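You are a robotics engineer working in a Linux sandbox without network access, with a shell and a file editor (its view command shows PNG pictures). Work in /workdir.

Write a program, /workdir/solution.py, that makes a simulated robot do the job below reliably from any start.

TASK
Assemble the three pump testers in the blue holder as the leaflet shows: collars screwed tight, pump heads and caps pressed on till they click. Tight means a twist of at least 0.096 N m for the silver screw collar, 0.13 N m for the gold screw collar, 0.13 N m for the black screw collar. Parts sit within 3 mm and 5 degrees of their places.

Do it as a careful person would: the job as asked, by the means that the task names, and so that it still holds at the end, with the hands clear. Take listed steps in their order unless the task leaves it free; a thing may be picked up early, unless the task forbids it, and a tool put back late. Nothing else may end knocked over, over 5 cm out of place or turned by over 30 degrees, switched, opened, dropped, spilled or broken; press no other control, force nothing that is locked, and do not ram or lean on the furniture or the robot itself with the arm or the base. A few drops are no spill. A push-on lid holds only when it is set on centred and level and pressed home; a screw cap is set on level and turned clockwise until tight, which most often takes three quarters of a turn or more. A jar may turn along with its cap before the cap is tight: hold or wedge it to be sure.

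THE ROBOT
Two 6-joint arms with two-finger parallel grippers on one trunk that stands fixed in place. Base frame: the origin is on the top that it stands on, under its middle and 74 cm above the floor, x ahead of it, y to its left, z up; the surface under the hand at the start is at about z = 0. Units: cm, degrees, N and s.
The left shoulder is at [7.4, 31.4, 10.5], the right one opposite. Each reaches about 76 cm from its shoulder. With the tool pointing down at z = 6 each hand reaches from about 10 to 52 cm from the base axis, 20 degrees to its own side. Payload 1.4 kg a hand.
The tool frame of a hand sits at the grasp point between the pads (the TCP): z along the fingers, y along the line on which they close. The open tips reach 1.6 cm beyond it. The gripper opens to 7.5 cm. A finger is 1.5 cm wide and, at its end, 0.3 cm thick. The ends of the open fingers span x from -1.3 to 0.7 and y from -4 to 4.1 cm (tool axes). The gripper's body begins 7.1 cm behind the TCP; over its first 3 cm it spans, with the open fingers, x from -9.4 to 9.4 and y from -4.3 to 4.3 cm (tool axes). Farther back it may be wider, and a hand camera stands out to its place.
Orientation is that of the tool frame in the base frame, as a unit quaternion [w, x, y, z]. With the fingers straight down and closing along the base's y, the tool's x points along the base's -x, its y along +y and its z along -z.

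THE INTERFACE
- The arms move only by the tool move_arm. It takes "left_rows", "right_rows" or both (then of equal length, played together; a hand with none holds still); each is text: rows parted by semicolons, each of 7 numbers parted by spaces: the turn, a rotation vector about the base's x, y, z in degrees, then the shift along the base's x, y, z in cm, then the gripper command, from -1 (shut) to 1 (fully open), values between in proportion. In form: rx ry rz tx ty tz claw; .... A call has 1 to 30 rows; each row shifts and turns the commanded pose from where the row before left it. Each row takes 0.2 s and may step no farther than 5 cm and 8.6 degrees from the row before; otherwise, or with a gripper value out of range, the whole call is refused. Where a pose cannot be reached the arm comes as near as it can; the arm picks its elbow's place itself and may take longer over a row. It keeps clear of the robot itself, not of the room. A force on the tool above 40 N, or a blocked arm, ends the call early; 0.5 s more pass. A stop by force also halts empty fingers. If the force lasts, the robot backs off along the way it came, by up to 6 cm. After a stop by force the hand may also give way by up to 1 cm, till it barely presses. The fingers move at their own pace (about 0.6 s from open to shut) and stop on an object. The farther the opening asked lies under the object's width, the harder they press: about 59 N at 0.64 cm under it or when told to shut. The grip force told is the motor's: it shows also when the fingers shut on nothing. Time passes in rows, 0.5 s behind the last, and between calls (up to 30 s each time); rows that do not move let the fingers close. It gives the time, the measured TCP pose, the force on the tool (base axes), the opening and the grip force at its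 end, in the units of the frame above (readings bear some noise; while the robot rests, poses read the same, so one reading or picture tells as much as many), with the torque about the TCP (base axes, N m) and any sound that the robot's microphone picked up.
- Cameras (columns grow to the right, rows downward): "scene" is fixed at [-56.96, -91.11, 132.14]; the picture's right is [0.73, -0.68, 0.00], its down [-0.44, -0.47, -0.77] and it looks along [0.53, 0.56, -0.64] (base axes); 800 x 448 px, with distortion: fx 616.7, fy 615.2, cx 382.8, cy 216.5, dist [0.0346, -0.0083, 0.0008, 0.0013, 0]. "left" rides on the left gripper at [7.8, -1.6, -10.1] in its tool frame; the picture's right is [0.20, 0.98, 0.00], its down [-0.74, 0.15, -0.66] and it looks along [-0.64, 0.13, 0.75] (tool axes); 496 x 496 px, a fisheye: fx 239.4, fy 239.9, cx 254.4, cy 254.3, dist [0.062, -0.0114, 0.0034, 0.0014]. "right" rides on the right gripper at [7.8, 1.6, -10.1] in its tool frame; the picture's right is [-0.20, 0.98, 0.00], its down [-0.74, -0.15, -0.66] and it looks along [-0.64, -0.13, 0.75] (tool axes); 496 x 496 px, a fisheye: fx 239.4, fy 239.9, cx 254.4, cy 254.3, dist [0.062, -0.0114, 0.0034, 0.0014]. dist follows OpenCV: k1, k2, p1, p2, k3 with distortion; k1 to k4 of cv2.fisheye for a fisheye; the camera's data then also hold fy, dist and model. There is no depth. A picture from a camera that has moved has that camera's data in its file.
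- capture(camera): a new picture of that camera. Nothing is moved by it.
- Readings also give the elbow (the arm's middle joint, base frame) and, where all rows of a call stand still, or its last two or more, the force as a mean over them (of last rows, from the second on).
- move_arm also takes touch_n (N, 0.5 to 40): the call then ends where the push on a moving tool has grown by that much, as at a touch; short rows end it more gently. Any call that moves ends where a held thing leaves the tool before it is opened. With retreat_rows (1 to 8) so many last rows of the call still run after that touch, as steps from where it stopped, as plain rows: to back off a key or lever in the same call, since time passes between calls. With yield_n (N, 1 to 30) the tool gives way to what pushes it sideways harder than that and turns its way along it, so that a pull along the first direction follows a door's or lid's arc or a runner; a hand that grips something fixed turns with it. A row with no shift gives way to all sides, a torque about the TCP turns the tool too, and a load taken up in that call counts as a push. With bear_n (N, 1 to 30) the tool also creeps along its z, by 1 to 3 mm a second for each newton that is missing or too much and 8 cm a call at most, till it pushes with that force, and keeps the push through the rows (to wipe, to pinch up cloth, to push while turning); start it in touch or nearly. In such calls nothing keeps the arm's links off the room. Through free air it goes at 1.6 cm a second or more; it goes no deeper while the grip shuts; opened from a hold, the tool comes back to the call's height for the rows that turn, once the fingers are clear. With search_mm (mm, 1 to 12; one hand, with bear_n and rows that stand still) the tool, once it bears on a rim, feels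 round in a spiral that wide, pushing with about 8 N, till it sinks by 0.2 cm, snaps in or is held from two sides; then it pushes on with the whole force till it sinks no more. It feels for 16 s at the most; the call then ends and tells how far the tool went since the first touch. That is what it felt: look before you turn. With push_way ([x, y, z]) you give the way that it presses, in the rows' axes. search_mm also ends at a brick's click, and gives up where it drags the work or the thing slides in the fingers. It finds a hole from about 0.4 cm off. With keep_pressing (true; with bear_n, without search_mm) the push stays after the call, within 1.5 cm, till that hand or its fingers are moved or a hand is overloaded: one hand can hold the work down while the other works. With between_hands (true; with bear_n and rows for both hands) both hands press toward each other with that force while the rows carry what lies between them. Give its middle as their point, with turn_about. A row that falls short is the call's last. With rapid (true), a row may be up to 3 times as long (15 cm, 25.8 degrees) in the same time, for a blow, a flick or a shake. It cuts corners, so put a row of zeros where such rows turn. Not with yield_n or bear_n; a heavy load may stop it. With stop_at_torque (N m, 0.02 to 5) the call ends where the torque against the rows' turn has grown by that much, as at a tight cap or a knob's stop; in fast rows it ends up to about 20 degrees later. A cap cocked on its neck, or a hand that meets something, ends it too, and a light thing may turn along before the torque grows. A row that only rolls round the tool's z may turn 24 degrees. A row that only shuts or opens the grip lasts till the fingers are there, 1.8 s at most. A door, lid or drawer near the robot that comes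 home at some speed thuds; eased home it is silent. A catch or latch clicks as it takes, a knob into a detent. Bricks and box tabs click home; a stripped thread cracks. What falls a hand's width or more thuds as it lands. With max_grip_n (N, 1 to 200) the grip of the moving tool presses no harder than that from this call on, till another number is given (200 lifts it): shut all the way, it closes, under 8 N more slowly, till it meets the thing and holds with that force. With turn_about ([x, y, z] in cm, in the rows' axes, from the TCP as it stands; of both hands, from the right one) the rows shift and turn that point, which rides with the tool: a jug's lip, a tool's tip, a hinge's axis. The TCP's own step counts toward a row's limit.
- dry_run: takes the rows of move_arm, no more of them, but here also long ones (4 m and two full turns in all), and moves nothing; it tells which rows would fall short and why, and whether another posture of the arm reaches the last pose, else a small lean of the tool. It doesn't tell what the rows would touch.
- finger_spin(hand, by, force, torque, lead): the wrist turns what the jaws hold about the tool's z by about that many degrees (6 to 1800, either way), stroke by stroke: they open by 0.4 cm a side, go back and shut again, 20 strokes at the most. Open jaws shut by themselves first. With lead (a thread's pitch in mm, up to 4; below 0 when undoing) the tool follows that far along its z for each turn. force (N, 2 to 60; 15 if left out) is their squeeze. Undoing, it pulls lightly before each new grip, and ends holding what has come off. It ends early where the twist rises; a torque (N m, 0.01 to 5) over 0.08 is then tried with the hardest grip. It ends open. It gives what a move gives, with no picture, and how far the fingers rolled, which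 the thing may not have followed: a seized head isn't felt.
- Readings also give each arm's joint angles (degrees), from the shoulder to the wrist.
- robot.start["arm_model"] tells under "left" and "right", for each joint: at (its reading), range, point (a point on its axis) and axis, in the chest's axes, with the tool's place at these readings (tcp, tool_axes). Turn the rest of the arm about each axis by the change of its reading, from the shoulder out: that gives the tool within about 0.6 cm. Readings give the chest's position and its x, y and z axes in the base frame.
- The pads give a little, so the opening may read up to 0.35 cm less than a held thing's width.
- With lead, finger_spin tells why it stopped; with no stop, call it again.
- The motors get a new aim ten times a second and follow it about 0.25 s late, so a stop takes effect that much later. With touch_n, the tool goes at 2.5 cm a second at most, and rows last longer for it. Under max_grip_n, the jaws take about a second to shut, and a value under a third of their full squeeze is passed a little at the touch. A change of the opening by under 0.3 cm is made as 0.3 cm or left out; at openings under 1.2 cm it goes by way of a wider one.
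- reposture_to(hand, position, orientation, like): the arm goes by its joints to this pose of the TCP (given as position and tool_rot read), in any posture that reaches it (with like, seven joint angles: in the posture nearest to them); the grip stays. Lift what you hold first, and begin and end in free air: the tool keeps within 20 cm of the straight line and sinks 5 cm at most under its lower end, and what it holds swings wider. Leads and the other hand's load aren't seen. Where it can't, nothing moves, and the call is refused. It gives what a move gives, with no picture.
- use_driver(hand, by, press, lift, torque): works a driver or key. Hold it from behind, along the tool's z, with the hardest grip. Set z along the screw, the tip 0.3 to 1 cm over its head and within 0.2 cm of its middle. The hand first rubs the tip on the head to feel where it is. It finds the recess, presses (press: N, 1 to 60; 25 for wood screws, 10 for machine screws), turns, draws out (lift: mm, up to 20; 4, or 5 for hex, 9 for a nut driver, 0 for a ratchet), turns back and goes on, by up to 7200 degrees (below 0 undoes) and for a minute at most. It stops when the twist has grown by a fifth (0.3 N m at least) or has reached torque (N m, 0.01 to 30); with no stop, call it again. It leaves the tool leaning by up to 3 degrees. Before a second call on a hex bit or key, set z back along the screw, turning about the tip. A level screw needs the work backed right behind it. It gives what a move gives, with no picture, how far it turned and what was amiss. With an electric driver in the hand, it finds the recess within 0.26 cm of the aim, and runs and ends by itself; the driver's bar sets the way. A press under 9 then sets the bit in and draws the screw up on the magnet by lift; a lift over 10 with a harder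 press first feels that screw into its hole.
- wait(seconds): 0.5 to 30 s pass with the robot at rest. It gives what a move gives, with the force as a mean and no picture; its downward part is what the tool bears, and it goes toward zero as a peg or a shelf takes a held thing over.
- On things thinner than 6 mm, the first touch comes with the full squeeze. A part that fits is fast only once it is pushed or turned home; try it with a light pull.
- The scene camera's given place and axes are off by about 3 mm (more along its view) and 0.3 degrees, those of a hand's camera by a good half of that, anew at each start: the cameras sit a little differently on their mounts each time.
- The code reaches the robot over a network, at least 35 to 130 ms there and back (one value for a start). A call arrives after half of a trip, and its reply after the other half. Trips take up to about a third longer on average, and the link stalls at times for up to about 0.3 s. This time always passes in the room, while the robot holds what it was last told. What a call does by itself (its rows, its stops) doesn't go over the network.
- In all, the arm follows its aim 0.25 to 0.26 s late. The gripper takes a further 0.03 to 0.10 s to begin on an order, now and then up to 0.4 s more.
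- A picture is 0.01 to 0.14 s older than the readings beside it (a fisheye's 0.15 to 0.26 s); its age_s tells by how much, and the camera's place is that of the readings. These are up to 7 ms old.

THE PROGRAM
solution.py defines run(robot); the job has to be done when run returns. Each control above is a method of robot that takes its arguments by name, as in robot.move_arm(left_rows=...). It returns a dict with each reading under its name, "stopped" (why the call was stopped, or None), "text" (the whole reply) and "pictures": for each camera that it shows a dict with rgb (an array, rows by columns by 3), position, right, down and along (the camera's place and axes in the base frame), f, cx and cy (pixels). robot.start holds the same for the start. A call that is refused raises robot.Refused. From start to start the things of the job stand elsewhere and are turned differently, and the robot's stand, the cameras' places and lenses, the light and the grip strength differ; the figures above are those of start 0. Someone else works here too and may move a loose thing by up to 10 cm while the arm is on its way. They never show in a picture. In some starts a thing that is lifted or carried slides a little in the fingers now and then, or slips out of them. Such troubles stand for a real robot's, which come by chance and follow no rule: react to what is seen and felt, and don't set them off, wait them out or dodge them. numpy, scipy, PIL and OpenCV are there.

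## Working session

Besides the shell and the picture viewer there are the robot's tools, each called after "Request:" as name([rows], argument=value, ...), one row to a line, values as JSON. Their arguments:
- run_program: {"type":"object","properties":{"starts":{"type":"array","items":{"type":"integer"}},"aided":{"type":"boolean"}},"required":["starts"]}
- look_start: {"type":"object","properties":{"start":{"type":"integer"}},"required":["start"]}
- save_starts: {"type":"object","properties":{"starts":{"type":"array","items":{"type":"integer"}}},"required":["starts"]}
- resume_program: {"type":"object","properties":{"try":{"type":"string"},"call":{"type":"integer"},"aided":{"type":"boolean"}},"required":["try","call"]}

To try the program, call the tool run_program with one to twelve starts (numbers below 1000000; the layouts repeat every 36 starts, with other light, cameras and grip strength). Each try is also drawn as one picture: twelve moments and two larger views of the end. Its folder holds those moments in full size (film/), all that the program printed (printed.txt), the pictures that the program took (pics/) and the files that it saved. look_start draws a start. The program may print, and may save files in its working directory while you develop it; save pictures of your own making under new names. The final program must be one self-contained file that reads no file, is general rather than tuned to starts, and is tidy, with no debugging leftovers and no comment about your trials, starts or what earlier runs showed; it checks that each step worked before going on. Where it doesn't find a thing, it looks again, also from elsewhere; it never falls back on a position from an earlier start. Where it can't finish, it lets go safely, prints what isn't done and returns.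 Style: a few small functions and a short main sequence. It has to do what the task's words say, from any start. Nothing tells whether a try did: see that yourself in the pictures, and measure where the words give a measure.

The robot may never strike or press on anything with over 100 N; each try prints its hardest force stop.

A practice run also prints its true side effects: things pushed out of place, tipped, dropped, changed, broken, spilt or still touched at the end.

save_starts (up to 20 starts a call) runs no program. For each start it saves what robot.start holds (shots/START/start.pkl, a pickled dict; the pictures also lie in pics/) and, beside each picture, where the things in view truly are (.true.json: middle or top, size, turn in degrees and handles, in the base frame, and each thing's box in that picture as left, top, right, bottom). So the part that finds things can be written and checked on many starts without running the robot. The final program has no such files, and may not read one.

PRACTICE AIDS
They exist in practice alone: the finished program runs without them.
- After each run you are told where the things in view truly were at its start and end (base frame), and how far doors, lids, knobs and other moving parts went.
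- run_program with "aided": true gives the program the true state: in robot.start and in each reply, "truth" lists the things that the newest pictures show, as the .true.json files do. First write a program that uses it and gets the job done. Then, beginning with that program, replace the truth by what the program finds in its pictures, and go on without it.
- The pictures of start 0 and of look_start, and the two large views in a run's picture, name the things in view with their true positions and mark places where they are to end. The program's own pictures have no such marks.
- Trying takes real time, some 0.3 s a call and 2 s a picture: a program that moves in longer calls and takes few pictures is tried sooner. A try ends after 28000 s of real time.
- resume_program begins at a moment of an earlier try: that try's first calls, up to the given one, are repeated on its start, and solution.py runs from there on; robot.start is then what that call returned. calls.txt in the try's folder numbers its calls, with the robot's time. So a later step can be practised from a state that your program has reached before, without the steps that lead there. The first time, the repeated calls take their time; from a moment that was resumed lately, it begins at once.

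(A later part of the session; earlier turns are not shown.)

```bash
cd /workdir && wc -l src/*.py && cat src/a_base.py src/b_arm.py
```

```text
   332 src/a_base.py
   327 src/b_arm.py
   365 src/c_cell.py
   220 src/d_parts.py
   340 src/e_sight.py
   201 src/f_plan.py
   389 src/g_skills.py
   177 src/h_main.py
  2351 total
"""Assemble the three pump testers in the blue holder, step by step as the leaflet shows.

Both arms first calibrate themselves by looking at the holder. The loose parts are found with
the hand cameras, looked at again just before each grasp, and checked after each step.
Units: cm, radians, N. Joint angles follow the right arm's sign convention for both arms.
"""
import re
from dataclasses import dataclass, field
from itertools import combinations, islice, product

import cv2
import numpy as np
from scipy.ndimage import maximum_filter
from scipy.optimize import linear_sum_assignment
from scipy.sparse.csgraph import dijkstra
from scipy.spatial.transform import Rotation

DEG = np.pi / 180
UP = np.array([0.0, 0.0, 1.0])
RANDOM = np.random.default_rng(0)


class Trouble(Exception):
    """A step did not work out."""


class Hopeless(Exception):
    """There is no use in trying again."""


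# ---------------------------------------------------------------- geometry

def turn(axis, angle):
    """Rotation matrices about the coordinate axis 0, 1 or 2."""
    angle = np.asarray(angle, float)
    i, j = (axis + 1) % 3, (axis + 2) % 3
    R = np.zeros(angle.shape + (3, 3))
    R[..., axis, axis] = 1
    R[..., i, i] = R[..., j, j] = np.cos(angle)
    R[..., j, i], R[..., i, j] = np.sin(angle), -np.sin(angle)
    return R


def exp(vector):
    return Rotation.from_rotvec(vector).as_matrix()


def log(R):
    return Rotation.from_matrix(R).as_rotvec()


def norm(v):
    return np.linalg.norm(v, axis=-1)


def unit(v):
    return v / np.maximum(norm(v), 1e-12)[..., None]


def vec(*values):
    return np.array(values, float)


def sideways(shift):
    """A shift as a motion (shift, turn)."""
    return np.r_[shift, 0, 0, 0]


def grid(*axes):
    return np.array(list(product(*axes)), float)


def solve(residual, x, sigma, centre=None, robust=None, rounds=4):
    """Gauss-Newton with a Gaussian prior and Cauchy weights; gives x and its information."""
    centre = x if centre is None else centre
    for _ in range(rounds):
        r = residual(x)
        J = np.array([(residual(x + step) - r) * 1e3 for step in np.diag(sigma) * 1e-3]).T
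        weight = 1 / (1 + (r / robust) ** 2) if robust else np.ones(len(r))
        H = (J.T * weight) @ J + np.eye(len(x))
        x = x - sigma * np.linalg.solve(H, J.T @ (weight * r) + (x - centre) / sigma)
    return x, H / np.outer(sigma, sigma)


# ---------------------------------------------------------------- kinematics

SIDE = {"left": 1, "right": -1}
DOWN = np.diag([-1.0, 1.0, -1.0])
LOWEST = vec(-140, -80, 12, -85, 22, -118) * DEG
HIGHEST = vec(140, 110, 168, 88, 158, 118) * DEG
UPPER_ARM, FOREARM, WRIST, TOOL = 26.4, vec(24.5, 0, 6), 7.4, vec(4.4, 0, 16.626)


def links(shoulder, q):
    """Origins and axes of the six links; the last are those of the tool."""
    q1, q2, q3, q4, q5, q6 = np.moveaxis(q, -1, 0)
    R1 = turn(2, q1)
    R2, R3, R4 = (R1 @ turn(1, a) for a in (q2, q2 + q3 - np.pi / 2, q2 + q3 + q4 - np.pi))
    R5 = R4 @ turn(0, np.pi / 2 - q5)
    R6 = R5 @ DOWN @ turn(2, q6)
    steps = [np.broadcast_to(shoulder, R1.shape[:-1]), R1 @ vec(2, 0, 0),
             R2 @ UP * UPPER_ARM, R3 @ FOREARM, -R4 @ UP * WRIST, R6 @ TOOL]
    return np.cumsum(steps, axis=0), [R1, R2, R3, R4, R5, R6]


def forward(shoulder, q):
    P, R = links(shoulder, q)
    return P[5], R[5]


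def inverse(shoulder, p, R):
    """Joint angles for tool poses; NaN where the arm is too short."""
    w = p - R @ TOOL - shoulder
    q1 = np.arctan2(w[..., 1], w[..., 0])
    local = turn(2, -q1) @ R
    pitch = np.arctan2(-local[..., 0, 2], -local[..., 2, 2])
    q5 = np.arccos(np.clip(local[..., 1, 2], -1, 1))
    rest = DOWN @ turn(0, q5 - np.pi / 2) @ turn(1, -pitch) @ local
    out = np.hypot(w[..., 0], w[..., 1]) - 2 + WRIST * np.sin(pitch)
    up = w[..., 2] + WRIST * np.cos(pitch)
    a, b = UPPER_ARM, norm(FOREARM)
    with np.errstate(invalid="ignore"):
        bend = np.arccos((out ** 2 + up ** 2 - a * a - b * b) / (2 * a * b))
    q2 = np.arctan2(out, up) - np.arctan2(b * np.sin(bend), a + b * np.cos(bend))
    q3 = bend + np.arctan2(FOREARM[2], FOREARM[0])
    q6 = np.arctan2(rest[..., 1, 0], rest[..., 0, 0])
    return np.stack([q1, q2, q3, pitch + np.pi - q2 - q3, q5, q6], -1)


def jacobian(q, point=np.zeros(3)):
    """How a point of the tool shifts, and how the tool turns, with each joint."""
    P, R = links(np.zeros(3), q)
    axes = np.array([R[0][..., 2], *[R[1][..., 1]] * 3, -R[3][..., 0], R[5][..., 2]])
    shifts = np.cross(axes, P[5] + R[5] @ point - P[[0, 1, 2, 3, 4, 4]])
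    return np.moveaxis(np.concatenate([shifts, axes], -1), 0, -1)


def gravity(q):
    """Rough torques of the arm's weight on its four middle joints (N m)."""
    P, R = links(np.zeros(3), q)
    masses = [(1.5, (P[1] + P[2]) / 2), (1.0, (P[2] + P[3]) / 2), (0.8, P[4] + R[3] @ vec(3, 0, 1)),
              (0.55, P[4] + R[5] @ vec(0.5, 0, 7))]
    axes = [R[0][..., 1]] * 3 + [-R[3][..., 0]]
    moments = [sum(0.098 * m * (at - P[j + 1]) for m, at in masses[j:]) for j in range(4)]
    return np.stack([(np.cross(UP, moment) * axis).sum(-1) for moment, axis in zip(moments, axes)], -1)


def attitude(yaw, tilt, roll=0.0):
    """Tool axes tilted from straight down toward `yaw`; the fingers close level but for the roll."""
    return turn(2, yaw) @ turn(0, roll) @ turn(1, -np.asarray(tilt)) @ DOWN


# ---------------------------------------------------------------- collision model

FINGER = np.array([(x, y, z, r) for z, y, r, xs in (
    (1.35, 0.15, 0.27, (-0.35, 0.4)), (0.5, 0.25, 0.45, (-0.9, 0.3)), (-0.6, 0.3, 0.5, (-1.7, -0.7, 0.3)),
    (-2, 0.6, 0.8, (-2.5, -1.3, 0)), (-3.7, 0.9, 1.15, (-3.6, -1.9, -0.2)),
    (-5.7, 1.2, 1.6, (-5.4, -3, -0.5)), (-6.9, 1.2, 1.4, (-8,))) for x in xs])
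PALM = np.array([(x, y, -8.4, 2.2) for x in (-7.4, -4.4, -1.2) for y in (-2.6, 0, 2.6)]
                + [(-4.4, 0, z, 3.2) for z in (-12, -15.5)])
BOOM = np.array([(1.5, -0.7, -12.6, 1.2), (5, -1.2, -12.5, 1.2), (8.4, -1.6, -10.8, 1.7), (10.3, -1.6, -12.3, 2.1)])
COLUMN = 4.4  # radius of an arm's foot
LIMBS = {1: [(0, 0, z, 4.6) for z in (9, 15, 21, 26.4)], 2: [(x, 0, 6, 4.2) for x in (4, 10, 16, 21)],
         3: [(0, 0, 0, 4.5), (3.5, 0, -2.5, 3.5), (4.5, 0, -7.4, 3.5), (7.3, 0, -7.4, 3.6)]}


def hand_balls(side, opening):
    finger = FINGER + vec(0, opening / 2, 0, 0)
    return np.vstack([BOOM * vec(1, side, 1, 1), finger, finger * vec(1, -1, 1, 1), PALM])


def arm_balls(shoulder, q, hand):
    """Centres (n, balls, 3) and radii of the balls that cover the limbs and then the hand."""
    P, R = links(shoulder, q)
    sets = [(k, np.array(balls)) for k, balls in LIMBS.items()] + [(5, hand)]
    centres = [P[k][:, None] + balls[:, :3] @ R[k].transpose(0, 2, 1) for k, balls in sets]
    return np.concatenate(centres, 1), np.concatenate([balls[:, 3] for _, balls in sets])


@dataclass
class Solid:
    """A box whose upright edges are rounded by `radius`; with no width it is a cylinder."""
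    centre: np.ndarray
    half: np.ndarray
    radius: float = 0.0
    R: np.ndarray = field(default_factory=lambda: np.eye(3))

    def distance(self, points):
        d = np.abs((points - self.centre) @ self.R) - self.half
        flat = np.hypot(np.maximum(d[..., 0], 0), np.maximum(d[..., 1], 0)) - self.radius
        return np.hypot(np.maximum(flat, 0), np.maximum(d[..., 2], 0))

    def moved(self, p, R):
        return Solid(p + R @ self.centre, self.half, self.radius, R @ self.R)


def box(low, high):
    return Solid(np.add(low, high) / 2, np.subtract(high, low) / 2)


def post(x, y, radius, top, foot=0.0):
    return Solid(vec(x, y, (foot + top) / 2), vec(0, 0, (top - foot) / 2), radius)


def clearance(shoulder, q, hand, solids):
    """How far the arm stays from the solids, the table and itself, at each posture."""
    centres, radii = arm_balls(shoulder, q, hand)
    limbs = sum(map(len, LIMBS.values()))
    free = ((centres[..., 2] - radii) * np.where(radii < 0.5, 5, 1.4)).min(1)
    column = post(*shoulder[:2], COLUMN, 14)
    free = np.minimum(free, (column.distance(centres[:, limbs:]) - radii[limbs:]).min(1))
    between = norm(centres[:, limbs + 2:, None][:, ::2] - centres[:, None, :8])
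    free = np.minimum(free, 1 + 2 * (between - radii[limbs + 2::2, None] - radii[:8]).min((1, 2)))
    low, high = centres.min((0, 1)) - 8, centres.max((0, 1)) + 8
    for solid in solids:
        if norm(solid.centre - np.clip(solid.centre, low, high)) < norm(solid.half) + solid.radius:
            free = np.minimum(free, (solid.distance(centres) - radii).min(1))
    return free


# The controller keeps a hand clear of both arms. Roughly, it sees the hand as these balls, and
# the arms as rows of (link, solid, skin); the last row counts for the other arm only.
GUARDED_FINGER = np.array([(-0.4, -1.7, 0.45, 1.7), (0.55, -0.45, 1.2, 0.85), (-2.5, 0.65, 0.05, 0.25),
                           (-3.6, 0.6, -1.15, 0.35), (-4.75, 0.05, -2.8, 0.95)])
GUARDED_PALM = np.array([(-7.75, 2.55, -6.55, 2.55), (-4.2, 2.1, -6.35, 2.75), (0.05, 3.35, -5.65, 1.45),
                         (-0.25, 1.85, -3.05, 1.9), (-0.7, 3.15, -7.85, 1.7), (-4.6, 0.3, -14.1, 3.3)])
GUARDED_BOOM = np.array([(8.8, -2.2, -9.55, 1.4), (11.05, -2.25, -13.85, 1.4), (8, -0.35, -10.7, 0.55)])
KEEP_OUT = ((0, Solid(vec(-0.1, 0, -8.15), vec(0.45, 7.35, 3.1), 3.4), 0), (1, Solid(vec(0.9, 0, -0.5), vec(0, 0, 0.2)), 5.25),
            (1, Solid(vec(2.6, 0, -0.1), vec(1.15, 0, 0.75), 1.5), 1.05), (2, Solid(vec(0.35, 0, 13.3), vec(0.5, 1.4, 13)), 1.9),
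            (2, Solid(vec(0.2, 0, 26.2), vec(0, 2.1, 0)), 3.6), (3, Solid(vec(11.8, 0, 6), vec(12, 1, 0)), 3.1))
PARKED = vec(55, -42, 120, 55, 90, 0) * DEG


def parked(side):
    return PARKED * vec(side, 1, 1, 1, 1, 1)


def allowed_room(side, motors, opening):
    """About how far a hand stays from where the controller stops it, at its own arm or at the other, parked one."""
    half = np.vstack([GUARDED_FINGER + vec(0, opening / 2, 0, 0), GUARDED_PALM])
    hand = np.vstack([half, half * vec(1, -1, 1, 1), GUARDED_BOOM * vec(1, side, 1, 1)])
    p, R = forward(np.zeros(3), motors)
    centres, room = p[:, None] + hand[:, :3] @ R.transpose(0, 2, 1), []
    for points, posture, rows in (centres, motors, KEEP_OUT[:-1]), (centres + vec(0, 60 * side, 0), parked(-side)[None], KEEP_OUT):
        P, R = links(np.zeros(3), posture)
        local = [points] + [(points - P[k][:, None]) @ R[k] for k in range(3)]
        room += [(solid.distance(local[link]) - hand[:, 3]).min(1) - skin for link, solid, skin in rows]
    return np.min(room, 0)


STAND = [post(0, 0, 5.3, 11), Solid(vec(-7.5, 0, 33), vec(0, 0, 25), 4, turn(1, -0.32)),
         box((2.4, 20, 0), (9.6, 40, 0.5)), box((2.4, -40, 0), (9.6, -20, 0.5))]


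# ---------------------------------------------------------------- cameras

class View:
    """A hand camera's picture with its fisheye lens and the pose (R, t) from which it was taken."""

    def __init__(self, picture):
        self.rgb = np.asarray(picture["rgb"], np.float32)
        self.R = np.array([picture[key] for key in ("right", "down", "along")]).T
        self.t = np.array(picture["position"], float)
        self.focal, self.middle = vec(picture["f"], picture["fy"]), vec(picture["cx"], picture["cy"])
        self.bend, self.field, self.wood = [*picture["dist"][3::-1], 1], None, None

    def lens(self, X):
        """Pixels of points in the camera's own frame."""
        r = np.hypot(X[..., 0], X[..., 1]) + 1e-9
        angle = np.arctan2(r, X[..., 2])
        return X[..., :2] * (angle * np.polyval(self.bend, angle * angle) / r)[..., None] * self.focal + self.middle

    def project(self, points):
        return self.lens((points - self.t) @ self.R)

    def rays(self, pixels):
        """Directions of pixels in the camera's own frame."""
        flat = (pixels - self.middle) / self.focal
        angle = bent = norm(flat)
        for _ in range(10):
            angle = bent / np.polyval(self.bend, angle * angle)
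        return np.concatenate([unit(flat) * np.sin(angle)[..., None], np.cos(angle)[..., None]], -1)


def sample(image, pixels):
    """Values of an image at pixels of any shape; zero outside."""
    flat = pixels.reshape(-1, 2).astype(np.float32)
    padded = np.resize(flat, (len(flat) // 1024 + 1, 1024, 2))
    values = cv2.remap(image, padded, None, cv2.INTER_LINEAR)
    return values.reshape(-1, *image.shape[2:])[:len(flat)].reshape(*pixels.shape[:-1], *image.shape[2:])


def blueness(rgb):
    return (rgb[..., 2] - rgb[..., 0]) / (rgb[..., 2] + rgb[..., 0] + 12)


def outline(corners, counts, inward=1):
    """Edge marks round a flat polygon: rows of (point, direction along, direction to the inside)."""
    corners = np.array(corners, float)
    normal = unit(np.cross(corners[1] - corners[0], corners[2] - corners[1]))
    marks = []
    for a, b, n in zip(corners, np.roll(corners, -1, 0), counts):
        along = unit(b - a)
        marks += [(a + (b - a) * (i + 1) / (n + 1), along, inward * np.cross(normal, along)) for i in range(n)]
    return np.array(marks)


def rectangle(x0, x1, y0, y1, z):
    return [(x0, y0, z), (x1, y0, z), (x1, y1, z), (x0, y1, z)]


def edge_normals(view, marks):
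    """Pixels of edge marks (in the camera's frame) and the image normals that point inside."""
    at = view.lens(marks[:, 0])
    along, inside = (view.lens(marks[:, 0] + 0.01 * marks[:, i]) - at for i in (1, 2))
    normal = unit(along[:, ::-1] * vec(-1, 1))
    return at, normal * np.where((normal * inside).sum(1) < 0, -1, 1)[:, None]


def profiles(image, at, normal, reach):
    """Image values along the normals, in quarter pixels from -reach - 2 to reach + 2."""
    steps = np.arange(-reach - 2, reach + 2.01, 0.25)
    line = at[:, None] + steps[:, None] * normal[:, None]
    return np.mean([sample(image, line + k * (normal[:, ::-1] * vec(-1, 1))[:, None]) for k in (-0.8, 0, 0.8)], 0)


def steepest(strength, reach):
    """Place (pixels along the normal) and height of the peak of each row of edge strengths."""
    k = np.clip(strength.argmax(1), 1, strength.shape[1] - 2)
    a, b, c = (strength[np.arange(len(k)), k + i] for i in (-1, 0, 1))
    offset = (k + np.clip(0.5 * (a - c) / (a - 2 * b + c - 1e-6), -1, 1)) / 4 - reach
    return offset, np.where(np.abs(offset) < reach - 0.3, b, 0)


# ---------------------------------------------------------------- one arm

# A calibration holds the joints' zero and scale errors, their sag per N m, the turn and the
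# shift of the camera on its mount, and the shift of the shoulder.
CALIBRATION_MEAN = np.r_[np.zeros(12), vec(0.05, 0.2, 0.2, 0.6) * DEG, np.zeros(9)]
CALIBRATION_SIGMA = np.r_[[2.5 * DEG] * 6, 0.002, 0.008, [0.004] * 3, 0.002, vec(0.05, 0.15, 0.3, 0.4) * DEG,
                          [0.2 * DEG] * 3, [0.16] * 3, 0.8, 0.4, 0.5]
< truncated lines 351-380 >
...ool's pose refines the coarsely rounded joint angles."""
        self.reply, self.width = reply, reply[self.name + "_width"]
        self.clicked |= bool(re.search("snap|click", str(reply.get("heard"))))
        self.force = np.array(reply[self.name + "_contact_force"])
        self.moment = np.array(reply[self.name + "_moment"])
        q = np.delete(reply[self.name + "_joint angles"], 2) * DEG
        if self.side > 0:
            q = q * vec(-1, 1, 1, 1, -1, -1) + vec(0, 0, 0, 0, np.pi, 0)
        J = jacobian(q)[:3]
        miss = reply[self.name + "_position"] - forward(self.nominal, q)[0]
        self.motors = q + J.T @ np.linalg.solve(J @ J.T + 400 * np.eye(3), miss)

    @property
    def shoulder(self):
        return self.nominal + self.calibration[22:]

    @staticmethod
    def error(q, calibration):
        sag = gravity(q) * calibration[12:16]
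        return calibration[:6] + (q - (LOWEST + HIGHEST) / 2) * calibration[6:12] + sag @ np.eye(6)[1:5]

    @property
    def is_parked(self):
        return np.abs(self.joints() - parked(self.side)).max() < 8 * DEG

    def joints(self):
        return self.motors + self.error(self.motors, self.calibration)

    def pose(self):
        return forward(self.shoulder, self.joints())

    def to_motors(self, q):
        return q - self.error(q - self.error(q, self.calibration), self.calibration)

    def camera_mount(self, calibration=None):
        calibration = self.calibration if calibration is None else calibration
        return self.mount[0] + calibration[19:22], self.mount[1] @ exp(calibration[16:19])

    def camera(self, motors, calibration):
        p, R = forward(self.nominal + calibration[22:], motors + self.error(motors, calibration))
        t, M = self.camera_mount(calibration)
        return R @ M, p + R @ t

    def look(self):
        self.read(self.robot.wait(seconds=0.5))
        view = View(self.robot.capture(camera=self.name)["pictures"][self.name])
        view.arm, view.motors, view.width, view.edges = self, self.motors, self.width, []
        view.R, view.t = self.camera(self.motors, self.calibration)
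        return view

    def hold(self, part):
        """Notes how a part sits in the fingers now; `held` is a copy of it in the tool's frame."""
        p, R = self.pose()
        self.part, self.held, self.held_width = part, part.placed(-p @ R, R.T), self.width

    def bringing(self, goal, height=0.0):
        """The tool's pose that brings the held part to a height above a goal."""
        R = goal.R @ self.held.R.T
        return goal.p - R @ self.held.p + height * UP, R

    @property
    def tip(self):
        return self.held.p if self.part else GRIP

    @property
    def span(self):
        return max(self.opening, self.width)

    def clearance(self, q, solids):
        """How far postures keep the arm, with what it holds, from the solids and from the controller's limits."""
        hand = np.vstack([hand_balls(self.side, self.span)] + ([self.held.balls()] if self.part else []))
        return np.minimum(clearance(self.shoulder, q, hand, solids), 1.3 * allowed_room(self.side, self.to_motors(q), self.span))

    def slack(self, q):
        """How far postures stay from the joints' ends and from the stretched elbow (radians)."""
        motors = self.to_motors(q)
        slack = np.minimum(motors - LOWEST, HIGHEST - motors).min(-1)
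        return np.nan_to_num(np.minimum(slack, motors[..., 2] - 32 * DEG), nan=-1) - 1.5 * DEG

    def strength(self, q, opening):
        """How hard postures can press down before their aims lie where the controller does not follow them."""
        motors, bearing, able, strength = self.to_motors(q), self.bearing(q, 1), True, np.zeros(len(q))
        for force in PRESSES:
            aims = motors + self.bias + force * bearing
            able &= norm(forward(self.nominal, aims)[0] - forward(self.nominal, motors)[0]) < 10.8
            able &= (np.minimum(aims - LOWEST, HIGHEST - aims).min(-1) > -2 * DEG) & (allowed_room(self.side, aims, opening) > 0)
            strength[able] = force
        return strength

    def send(self, aims, **options):
        """Plays motor aims as rows; tells whether the arm was stopped."""
        stopped = any(self.call(aims[i:i + 30], options) for i in range(0, len(aims), 30))
        if part := self.part:
            part.go(self.held.placed(*self.pose()))
            if self.width < self.held_width - 0.4:
                self.part = None
                raise part.lost("slipped out of the fingers", fell=True)
        return stopped

    def rows(self, aims, opening):
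        """The steps from the present aim through more aims, and the argument that tells them to the robot."""
        p, R = forward(self.nominal, np.vstack([self.aim, aims]))
        steps = np.c_[log(R[1:] @ R[:-1].transpose(0, 2, 1)) / DEG, np.diff(p, axis=0)]
        claw = np.clip(2 * opening / FULL_OPENING - 1, -1, 1)
        return steps, {self.name + "_rows": ";".join(" ".join(f"{v:.4f}" for v in (*step, claw)) for step in steps)}

    def barred(self, aims, opening):
        """The numbers of the aims at which a dry run has the arm meet the robot itself."""
        tight = np.argsort(allowed_room(self.side, aims, opening))[:16]
        tried = np.unique(np.r_[tight, np.linspace(0, len(aims) - 1, 14).astype(int)]) if len(aims) > 30 else np.arange(len(aims))
        try:
            text = self.robot.dry_run(**self.rows(aims[tried], opening)[1])["text"]
        except self.robot.Refused:
            return []
        short = re.search(r"short: row ([\d, ]+)[^(]*\([^)]*would meet", text)
        return [tried[int(k) - 1] for k in re.findall(r"\d+", short[1])] if short else []

    def call(self, aims, options):
        """Makes one call of rows, and keeps track of where it leaves the motors' aim."""
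        path, (steps, rows) = np.vstack([self.aim, aims]), self.rows(aims, self.opening)
        try:
            self.read(self.robot.move_arm(**rows, **options))
        except self.robot.Refused as refusal:
            raise Trouble(f"a move was refused: {refusal}") from refusal
        self.aim = self.motors + self.bias if self.reply["stopped"] else path[-1]
        if short := re.search(r"out of reach.*row (\d+):.*by ([\d.]+) cm and ([\d.]+) deg", self.reply["text"]):
            k, shift, angle = int(short[1]), float(short[2]), float(short[3])
            lack = (shift + 0.2 * angle) / (norm(steps[k - 1, 3:]) + 0.2 * norm(steps[k - 1, :3]) + 1e-9)
            self.aim = path[k] + min(lack, 1) * (path[k - 1] - path[k])
        stopped = bool(short or self.reply["stopped"])
        self.adrift |= stopped or allowed_room(self.side, path, self.span).min() < 0.4
        return stopped

    def play(self, aims, pace=3.5, rest=1):
        """Runs through motor aims in rows no longer than `pace` cm, then rests."""
        path = np.vstack([self.aim, aims])
        p, R = forward(self.shoulder, path)
        turns = norm(log(R[1:] @ R[:-1].transpose(0, 2, 1))) / DEG
        effort = np.maximum(norm(np.diff(p, axis=0)) / pace, turns / min(7.5, 3 * pace))
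        along = np.r_[0, np.cumsum(effort + 1e-9)]
        marks = np.linspace(0, along[-1], int(np.ceil(along[-1])) + 1)[1:]
        rows = np.array([np.interp(marks, along, joint) for joint in path.T]).T
        return self.send(np.vstack([rows] + [path[-1]] * rest))

    def swing(self, q):
        """Goes to motor angles by a straight line in the joints."""
        return self.play(np.linspace(self.aim, q, 40)[1:])

    def bearing(self, q, force):
        """How far the aims have to lie off for the tip to press down."""
        return -force / 100 * jacobian(q, self.tip)[..., 2, :] / STIFFNESS

    def aims_to(self, p, R, pace, force):
        """Motor aims along a straight line to a true pose, where the tip presses down with a force."""
        q = self.to_motors(inverse(self.shoulder, p, R))
        if np.isfinite(q).all():
            (p0, p1), (R0, R1) = forward(self.nominal, np.array([self.aim, q + self.bias + self.bearing(q, force)]))
            rows = int(max(norm(p1 - p0) / pace, norm(log(R1 @ R0.T)) / (2 * DEG))) + 1
            s = np.linspace(0, 1, rows + 1)[1:, None]
            q = inverse(self.nominal, p0 + s * (p1 - p0), exp(s * log(R1 @ R0.T)) @ R0)
        if np.isnan(q).any():
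            raise Trouble("a straight move leaves the arm's reach")
        return np.clip(q, LOWEST, HIGHEST)

    def tremble(self, aims, fade):
        """Plays aims with a tremor on them, which frees the joints from their friction."""
        J, tremors = jacobian(aims[-1], self.tip), SIGNS * friction(aims[-1])
        tremor = tremors[np.argmin(norm(tremors @ J.T * vec(1, 1, 1, 6, 6, 6)))]
        tremor *= min(1, 1.3 * DEG / norm(J[3:] @ tremor))
        swing = np.r_[[2.0] * len(aims), fade]
        swing[1::2] *= -1
        for share in (1, 0.5, 0.2):
            path = np.clip(np.vstack([aims] + [aims[-1]] * len(fade)) + share * swing[:, None] * tremor, LOWEST, HIGHEST)
            if allowed_room(self.side, path, self.span).min() > 1.2 or not self.barred(path, self.opening):
                break
        return self.send(path)

    def line(self, p, R, pace=0.9, force=0.0, fade=FADE):
        return self.tremble(self.aims_to(p, R, pace, force), fade)

    def push(self, p, R, force):
        return self.send(self.aims_to(p, R, 0.9, force))

    def orbit(self, axis, p, R, start, end, force=0.0):
        """Takes the tool, from a pose turned by `start`, round an upright axis through a point."""
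        T = turn(2, np.linspace(start, end, int(abs(end - start) / (3 * DEG)) + 3))
        q = self.to_motors(inverse(self.shoulder, axis + T @ (p - axis), T @ R))
        lead = np.tanh(np.gradient(q, axis=0) / abs(end - start) * len(q) * 60) * friction(q[-1])
        aims = q + self.bias + lead + self.bearing(q, force)
        return self.play(np.clip(aims, LOWEST, HIGHEST), 2.5, 0)

    def regain(self):
        """Stops and the controller's limits leave the motors' aim unknown; at rest in free air, the joints show it."""
        if self.adrift:
            self.tremble(self.aim[None], FADE)
            self.aim, self.bias, self.doubt, self.adrift = self.motors, np.zeros(6), 1.0, False

    def lift(self, height):
        """Goes straight up, as far as the arm reaches."""
        p, R = self.pose()
        places = p + np.linspace(0, height, 9)[:, None] * UP
        places = places[self.slack(inverse(self.shoulder, places, R)) > -DEG]
        if len(places):
            self.line(places[-1], R, fade=[0])
        self.regain()

    def miss(self, p, R):
        """The shift of the tip and the turn that are lacking to a pose of the tool."""
        p0, R0 = self.pose()
        return np.r_[p + R @ self.tip - p0 - R0 @ self.tip, log(R @ R0.T)]

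    def settle(self, p, R, within=0.07, tries=4):
        """In free air, brings the tip onto its place, and learns by how much the joints rest off their aims."""
        for _ in range(tries):
            if self.line(p, R):
                break
            miss = self.miss(p, R)
            bias = self.bias + self.doubt * np.clip(np.linalg.solve(jacobian(self.joints(), self.tip), miss), -DEG, DEG)
            self.bias, self.doubt = np.clip(bias, -DEG, DEG), 0.5
            self.aim = self.aim + self.bias - bias  # more than that means that the aim is not where it was thought
            if norm(miss * vec(1, 1, 0.4, 4, 4, 4)) < within:
                break
        self.adrift |= norm(self.miss(p, R)[:3]) > 0.5

    def grip(self, opening, force=None):
        """Sets the opening; shutting is done with a limit on the force."""
        self.opening, self.part = opening, None if opening else self.part
        self.send([self.aim] * (4 if force else 2), **({"max_grip_n": force} if force else {}))

    def waypoints(self, ends):
        """Postures above two postures and, at random, above the way between them."""
        share = np.r_[[0, 1] * 3, RANDOM.uniform(0, 1, 400)][:, None]
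        p, R = forward(self.shoulder, ends[0] + share * (ends[1] - ends[0]))
        p[:6, 2] += (3, 3, 6, 6, 10, 10)
        p[6:] += np.c_[RANDOM.normal(0, 7, (400, 2)), RANDOM.uniform(0, 1, 400) * np.maximum(32 - p[6:, 2], 3)]
        R[6:] = turn(2, RANDOM.normal(0, 0.4, 400)) @ R[6:]
        q = inverse(self.shoulder, p, R)
        q = q[np.isfinite(q).all(1)]
        return np.clip(q, LOWEST + 8 * DEG, HIGHEST - 8 * DEG)

    def route(self, goal, solids, margin):
        """Motor aims along a free way to a posture, from a lazily checked road map; or None."""
        ends = np.array([self.joints(), goal])
        at_ends = self.clearance(ends, solids)

        def free(q):
            need = [np.maximum(room - 0.3 + 0.25 * norm((q - end) * LEVERS), min(room - 0.05, 0))
                    for end, room in zip(ends, at_ends)]
            return (upright(q) > lowest) & (self.clearance(q, solids) >= np.minimum(np.minimum(*need), margin))

        def upright(q):
            full = self.part and self.part.kind == "bottle"
            return forward(self.shoulder, q)[1][:, 2] @ self.held.R[:, 2] if full else np.ones(len(q))

        def leg(i, j):
            if (i, j) not in legs:
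                steps = np.linspace(nodes[i], nodes[j], int(length[i, j] / 1.2) + 3)[1:]
                legs[i, j] = np.clip(self.to_motors(steps) + self.bias, LOWEST, HIGHEST) if free(steps[:-1]).all() else None
            return legs[i, j]

        lowest = upright(ends).min() - 0.1
        nodes = self.waypoints(ends)
        nodes = np.vstack([ends, nodes[free(nodes)][:80]])
        length, legs, dry_runs = norm((nodes[:, None] - nodes) * LEVERS), {}, 0
        for _ in range(300):
            before = dijkstra(length + 4 * (length > 0), indices=1, return_predecessors=True)[1]
            if before[0] < 0 or dry_runs > 12:
                break
            way = [(0, before[0])]
            while (i := way[-1][1]) != 1:
                way.append((i, before[i]))
            if not (blocked := next((pair for pair in way if leg(*pair) is None), None)):
                aims, dry_runs = np.vstack([legs[pair] for pair in way]), dry_runs + 1
                if not (barred := self.barred(aims, self.opening)):
                    return aims
                blocked = [pair for pair in way for _ in legs[pair]][barred[0]]
            length[blocked] = length[blocked[::-1]] = 0
        return None

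    def travel(self, p, R, solids):
        self.regain()
        for margin in (2.2, 1.3, 0.7):
            aims = self.route(inverse(self.shoulder, p, R), solids, margin)
            if aims is not None:
                self.doubt = 1.0
                if self.play(aims, 3.5 if margin > 2 else 2) and (self.reply["stopped"] or norm(self.miss(p, R)[:3]) > 1.5):
                    raise Trouble(f"the {self.name} arm was stopped on its way")
                return
        raise Trouble(f"no free way for the {self.name} arm")
```

```bash
cd /workdir && cat src/f_plan.py
```

```text
# ---------------------------------------------------------------- planning grasps

SPINS = np.arange(0, 360, 7.5) * DEG
PITCHES = np.arange(-170, 171, 5) * DEG
BEST_PITCH = {"bottle": 15, "pump": 30, "collar": 15, "head": 15, "cap": 55}
PRESSED = ("head", "cap")
PLAY = 1.2  # how much wider than a part the fingers open


@dataclass
class Move:
    """One carry: the arm, its hold on the part where it lies, and the part's next place."""
    arm: Arm
    grasp: Grasp
    pitch: float
    spin: float
    goal: Part
    score: float
    index: tuple  # of the hold among the scores


def tool_pose(part, grasp, spin, pitch):
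    """The tool's pose when it holds a part."""
    R = part.R @ attitude(spin, pitch, grasp.roll) @ turn(2, grasp.twist)
    return part.p + part.R[:, 2] * grasp.height - R @ (GRIP + vec(grasp.aside, 0, grasp.short)), R


def hold_room(cell, arm, part, p, R, width, rise, more=()):
    """How safe tool poses on a part are (0 to 1), from its place up to a height above it."""
    rises = 0, rise / 2, rise
    stack = [other for other in cell.parts if other.tester is part.tester and (
        other.kind == part.kind or other.p is not None and norm((other.p - part.p)[:2]) < 1)]
    hand, solids = hand_balls(arm.side, width + PLAY), cell.solids(arm, stack) + list(more)
    hand = hand[hand[:, 3] > 0.46] if part.kind == "pump" else hand
    slack = np.min([arm.slack(inverse(arm.shoulder, p + UP * z, R)) for z in (-0.5, *rises)], 0)
    score = np.minimum(0.3 + slack / (9 * DEG), 1) * (slack > 0)
    for z in rises:
        if (left := score > 0).any():
            q = inverse(arm.shoulder, p[left] + UP * z, R[left])
            allowed = 0.25 + 0.75 * allowed_room(arm.side, arm.to_motors(q), width + PLAY)
            room = np.minimum(clearance(arm.shoulder, q, hand, solids), allowed)
            score[left] = np.minimum(score[left], (room + cell.leeway) / 1.65)
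    if part.on_table and (left := score > 0).any():  # the camera should see it from above
        near = [solid for solid in solids if solid.distance(part.middle) < 9]
        score[left] *= 1 - 0.6 * behind(near, part.middle, p[left] + R[left] @ arm.mount[0] + 4 * UP)
    elif part.kind in PRESSED and (left := score > 0).any():
        strength = np.minimum(arm.strength(inverse(arm.shoulder, p[left], R[left]), width) / 36, 1)
        score[left] *= 0.05 + 0.95 * strength ** 3 if part.engaged else 0.7 + 0.3 * strength
    return np.maximum(score, 0)


def novelty(cell, arm, part, p, R):
    """A factor that counts against tool poses like those in which the part has given trouble."""
    factor = np.ones(len(p))
    for name, other, p0, R0 in cell.tried:
        if name == str(part) and other is arm:
            factor *= 1 - 0.4 * np.exp(-(norm(log(R @ R0.T)) / (20 * DEG)) ** 2) * (norm(p - p0) < 3)
    return factor


def hold_scores(cell, part, more=()):
    """How good each hold (arm, grasp, spin, pitch) on a part is, for taking it from its place or setting it there."""
    spin, pitch = grid(SPINS, PITCHES).T
    best = (15 if part.engaged else BEST_PITCH[part.kind]) * DEG
    scores = np.zeros((2, len(part.grasps()), len(spin)))
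    for (a, arm), (g, grasp) in product(enumerate(cell.arms), enumerate(part.grasps())):
        p, R = tool_pose(part, grasp, spin, pitch)
        fits = (np.abs(R[:, 2, 1]) < (0.72 if part.toppled else 0.3)) & (R[:, 2, 2] < 0.05) & (part.on_table or g == 0)
        fits &= np.cos(4 * spin) > 0.999 if part.kind == "bottle" and grasp.width == part.tester.width else True
        fits &= (pitch > 0) & (pitch < 100 * DEG) if part.toppled and grasp.width == part.tester.neck else True
        fits &= np.abs(np.sin(pitch)) > 0.999 if grasp.twist else True
        fits &= abs(part.R[2, 2]) > 0.5 or not grasp.roll
        fits &= part.R[2, 2] < -0.3 or grasp.height > 0.5
        fits &= np.abs(pitch - 20 * DEG) < 16 * DEG if part.kind == "collar" and not part.on_table else True
        if part.on_table:
            plain = 1 - 0.15 * min(g, 1) - 0.1 * grasp.twist - 0.5 * grasp.aside
            liking = (0.7 - 0.3 * R[:, 2, 2]) * (1 - np.abs(R[:, 2, 1])) * plain
        else:
            liking = np.maximum(1 - 0.7 * np.abs(pitch - best), 0.6 - 0.4 * np.abs(pitch + best))
        if fits.any():
            room = hold_room(cell, arm, part, p[fits], R[fits], grasp.width, part.rise, more)
            scores[a, g, fits] = room * np.maximum(liking[fits], 0) * novelty(cell, arm, part, p[fits], R[fits])
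    return scores.reshape(2, -1, len(SPINS), len(PITCHES))


def best_move(cell, here, there, goal):
    """The move with the best hold that suits two places. A standing round part may arrive spun any way."""
    apart = np.subtract.outer(SPINS, SPINS)[..., None]
    alike = np.cos(2 * apart) > 0.999 if goal.kind == "bottle" else np.ones(apart.shape)
    here, there = here[:, :, :, None], there[:, :, None]
    both = (0.8 * np.minimum(here, there) + 0.2 * here * there) * alike
    arm, grasp, spin, _, pitch = np.unravel_index(both.argmax(), both.shape)
    return Move(cell.arms[arm], goal.grasps()[grasp], PITCHES[pitch], SPINS[spin], goal, both.max(), (arm, grasp, spin, pitch))


def leave(cell, part, move):
    """How good a hold can be at best, for the room that the controller leaves it. Near the robot's body a dry run tells."""
    arm, opening = move.arm, move.grasp.width + PLAY
    p, R = tool_pose(part, move.grasp, move.spin, move.pitch)
    around = turn(2, np.arange(4) * np.pi / 2)[..., 0]
    shifts = np.vstack([vec(1, 0.5, 0)[:, None] * part.rise * UP, 0.25 * around, 0.6 * around])
    q = arm.to_motors(inverse(arm.shoulder, p + shifts, R))
    q = np.clip(np.where(np.isnan(q), q[2], q), LOWEST, HIGHEST)
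    if allowed_room(arm.side, q, opening).min() > 1.5 and abs(q[2, 0]) < 75 * DEG:
        return 1.0
    cell.park(cell.arms[arm is cell.arms[0]])
    outside = np.clip(q[0] * vec(0.8, 1, 1, 1, 1, 1) - vec(0, 0.15, 0.3, 0, 0, 0), LOWEST, HIGHEST)
    barred = arm.barred(np.vstack([np.linspace(arm.aim, outside, 7)[1:], (outside + q[0]) / 2, q]), opening)
    return min([0 if k < 10 else 0.04 if k < 14 else 0.15 for k in barred if k > 6], default=1.0)


def feasible_move(cell, part, here, there, goal):
    """The best move whose hold the controller allows; those that it does not are marked down in the scores."""
    while (move := best_move(cell, here, there, goal)).score > 0:
        if here[move.index] <= (most := leave(cell, part, move)):
            break
        here[move.index] = most
    return move


def free_spots(cell, part, stances, count=45):
    """Copies of a part that rest on the bare table, well away from all else."""
    spots = RANDOM.uniform((16, cell.holder[1] - 45, 1), (40, cell.holder[1] + 45, 1), (60 * count, 3))
    room = np.min([solid.distance(spots) for solid in cell.furniture() + cell.part_solids([part])], 0)
    spots = spots[np.argsort(-np.minimum(room, 7.5), kind="stable")][:count]
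    return [part.resting(spot, turn(2, RANDOM.uniform(0, 2 * np.pi)) @ stances[k % len(stances)]).over(spot)
            for k, spot in enumerate(spots)]


def direct_move(cell, part):
    seat, here = part.seated(cell), hold_scores(cell, part)
    return feasible_move(cell, part, here, here if part.engaged else hold_scores(cell, seat), seat)


def relay_move(cell, part, more=()):
    """The best move to a spot on the table from which the part is easier to seat."""
    seat, moves = part.seated(cell), []
    here, there = hold_scores(cell, part), hold_scores(cell, seat)
    for spot in free_spots(cell, part, part.next_stances()):
        at = hold_scores(cell, spot, more)
        moves.append(feasible_move(cell, part, here, at, spot))
        onward = best_move(cell, at, there, seat).score + 0.05 * at.max()
        moves[-1].score = 0.5 * min(moves[-1].score, onward) + 0.1 * moves[-1].score * onward
    return max(moves, key=lambda move: move.score)


def making_room(cell, part):
    """The moves that take a loose neighbour out of the way to a part, each with that neighbour."""
    before, keep_free = hold_scores(cell, part).max(), [post(*part.middle[:2], 12, 5)]
    for other in cell.parts:
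        if other is not part and other.p is not None and other.on_table and norm(other.middle - part.middle) < 22:
            p, other.p = other.p, None
            after = hold_scores(cell, part).max()
            other.p = p
            if after > 1.5 * before + 0.1:
                move = relay_move(cell, other, keep_free)
                move.score = min(move.score, 0.5 * after)
                yield other, move


def choose(cell, parts):
    """The part that is best taken next to get on with the parts of one step, and its move."""
    options = [(part, direct_move(cell, part)) for part in parts]
    if max(move.score for _, move in options) < 0.42:
        options += [(part, relay_move(cell, part)) for part in parts if part.on_table or not (part.engaged or part.kind == "pump")]
    if max(move.score for _, move in options) < 0.12:
        options += [option for part in parts for option in making_room(cell, part)]
    part, move = max(options, key=lambda option: option[1].score)
    if move.score < 0.02 and cell.leeway < 0.8:
        cell.leeway += 0.2
        return choose(cell, parts)
    if move.score <= 0:
        cell.leeway = LEEWAY
        if part.on_table and not part.missed:
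            raise part.lost("cannot be reached where it seems to be")
        raise Hopeless(f"there is no way to take hold of the {part}")
    return part, move


def hemmed_in(cell):
    """A small part that is better moved out of its corner before the testers stand in the way, and that move."""
    testers = [solid for part in cell.parts for solid in part.seated(cell).solids()]
    for part in cell.parts:
        if part.kind != "bottle" and part.p is not None and part.on_table:
            later = hold_scores(cell, part, testers).max()
            if later < 0.4 and hold_scores(cell, part).max() > later + 0.12:
                return part, relay_move(cell, part, testers)
    return None


def placing(cell, arm, goal):
    """The best way for the arm to bring the part that it holds to a goal: its score, and the goal spun to suit."""
    spun = goal.R @ turn(2, (0, np.pi) if goal.kind == "bottle" else SPINS)
    R = spun @ arm.held.R.T
    p = goal.p - R @ arm.held.p
    way = np.nan_to_num(norm(inverse(arm.shoulder, p, R) - arm.joints()))
    scores = hold_room(cell, arm, goal, p, R, arm.width, goal.rise) * (1 - 0.04 * way) * (1 - np.abs(R[:, 2, 1]))
    scores *= novelty(cell, arm, goal, p, R)
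    return scores.max(), Part(goal.kind, goal.tester, goal.p, spun[scores.argmax()])
```

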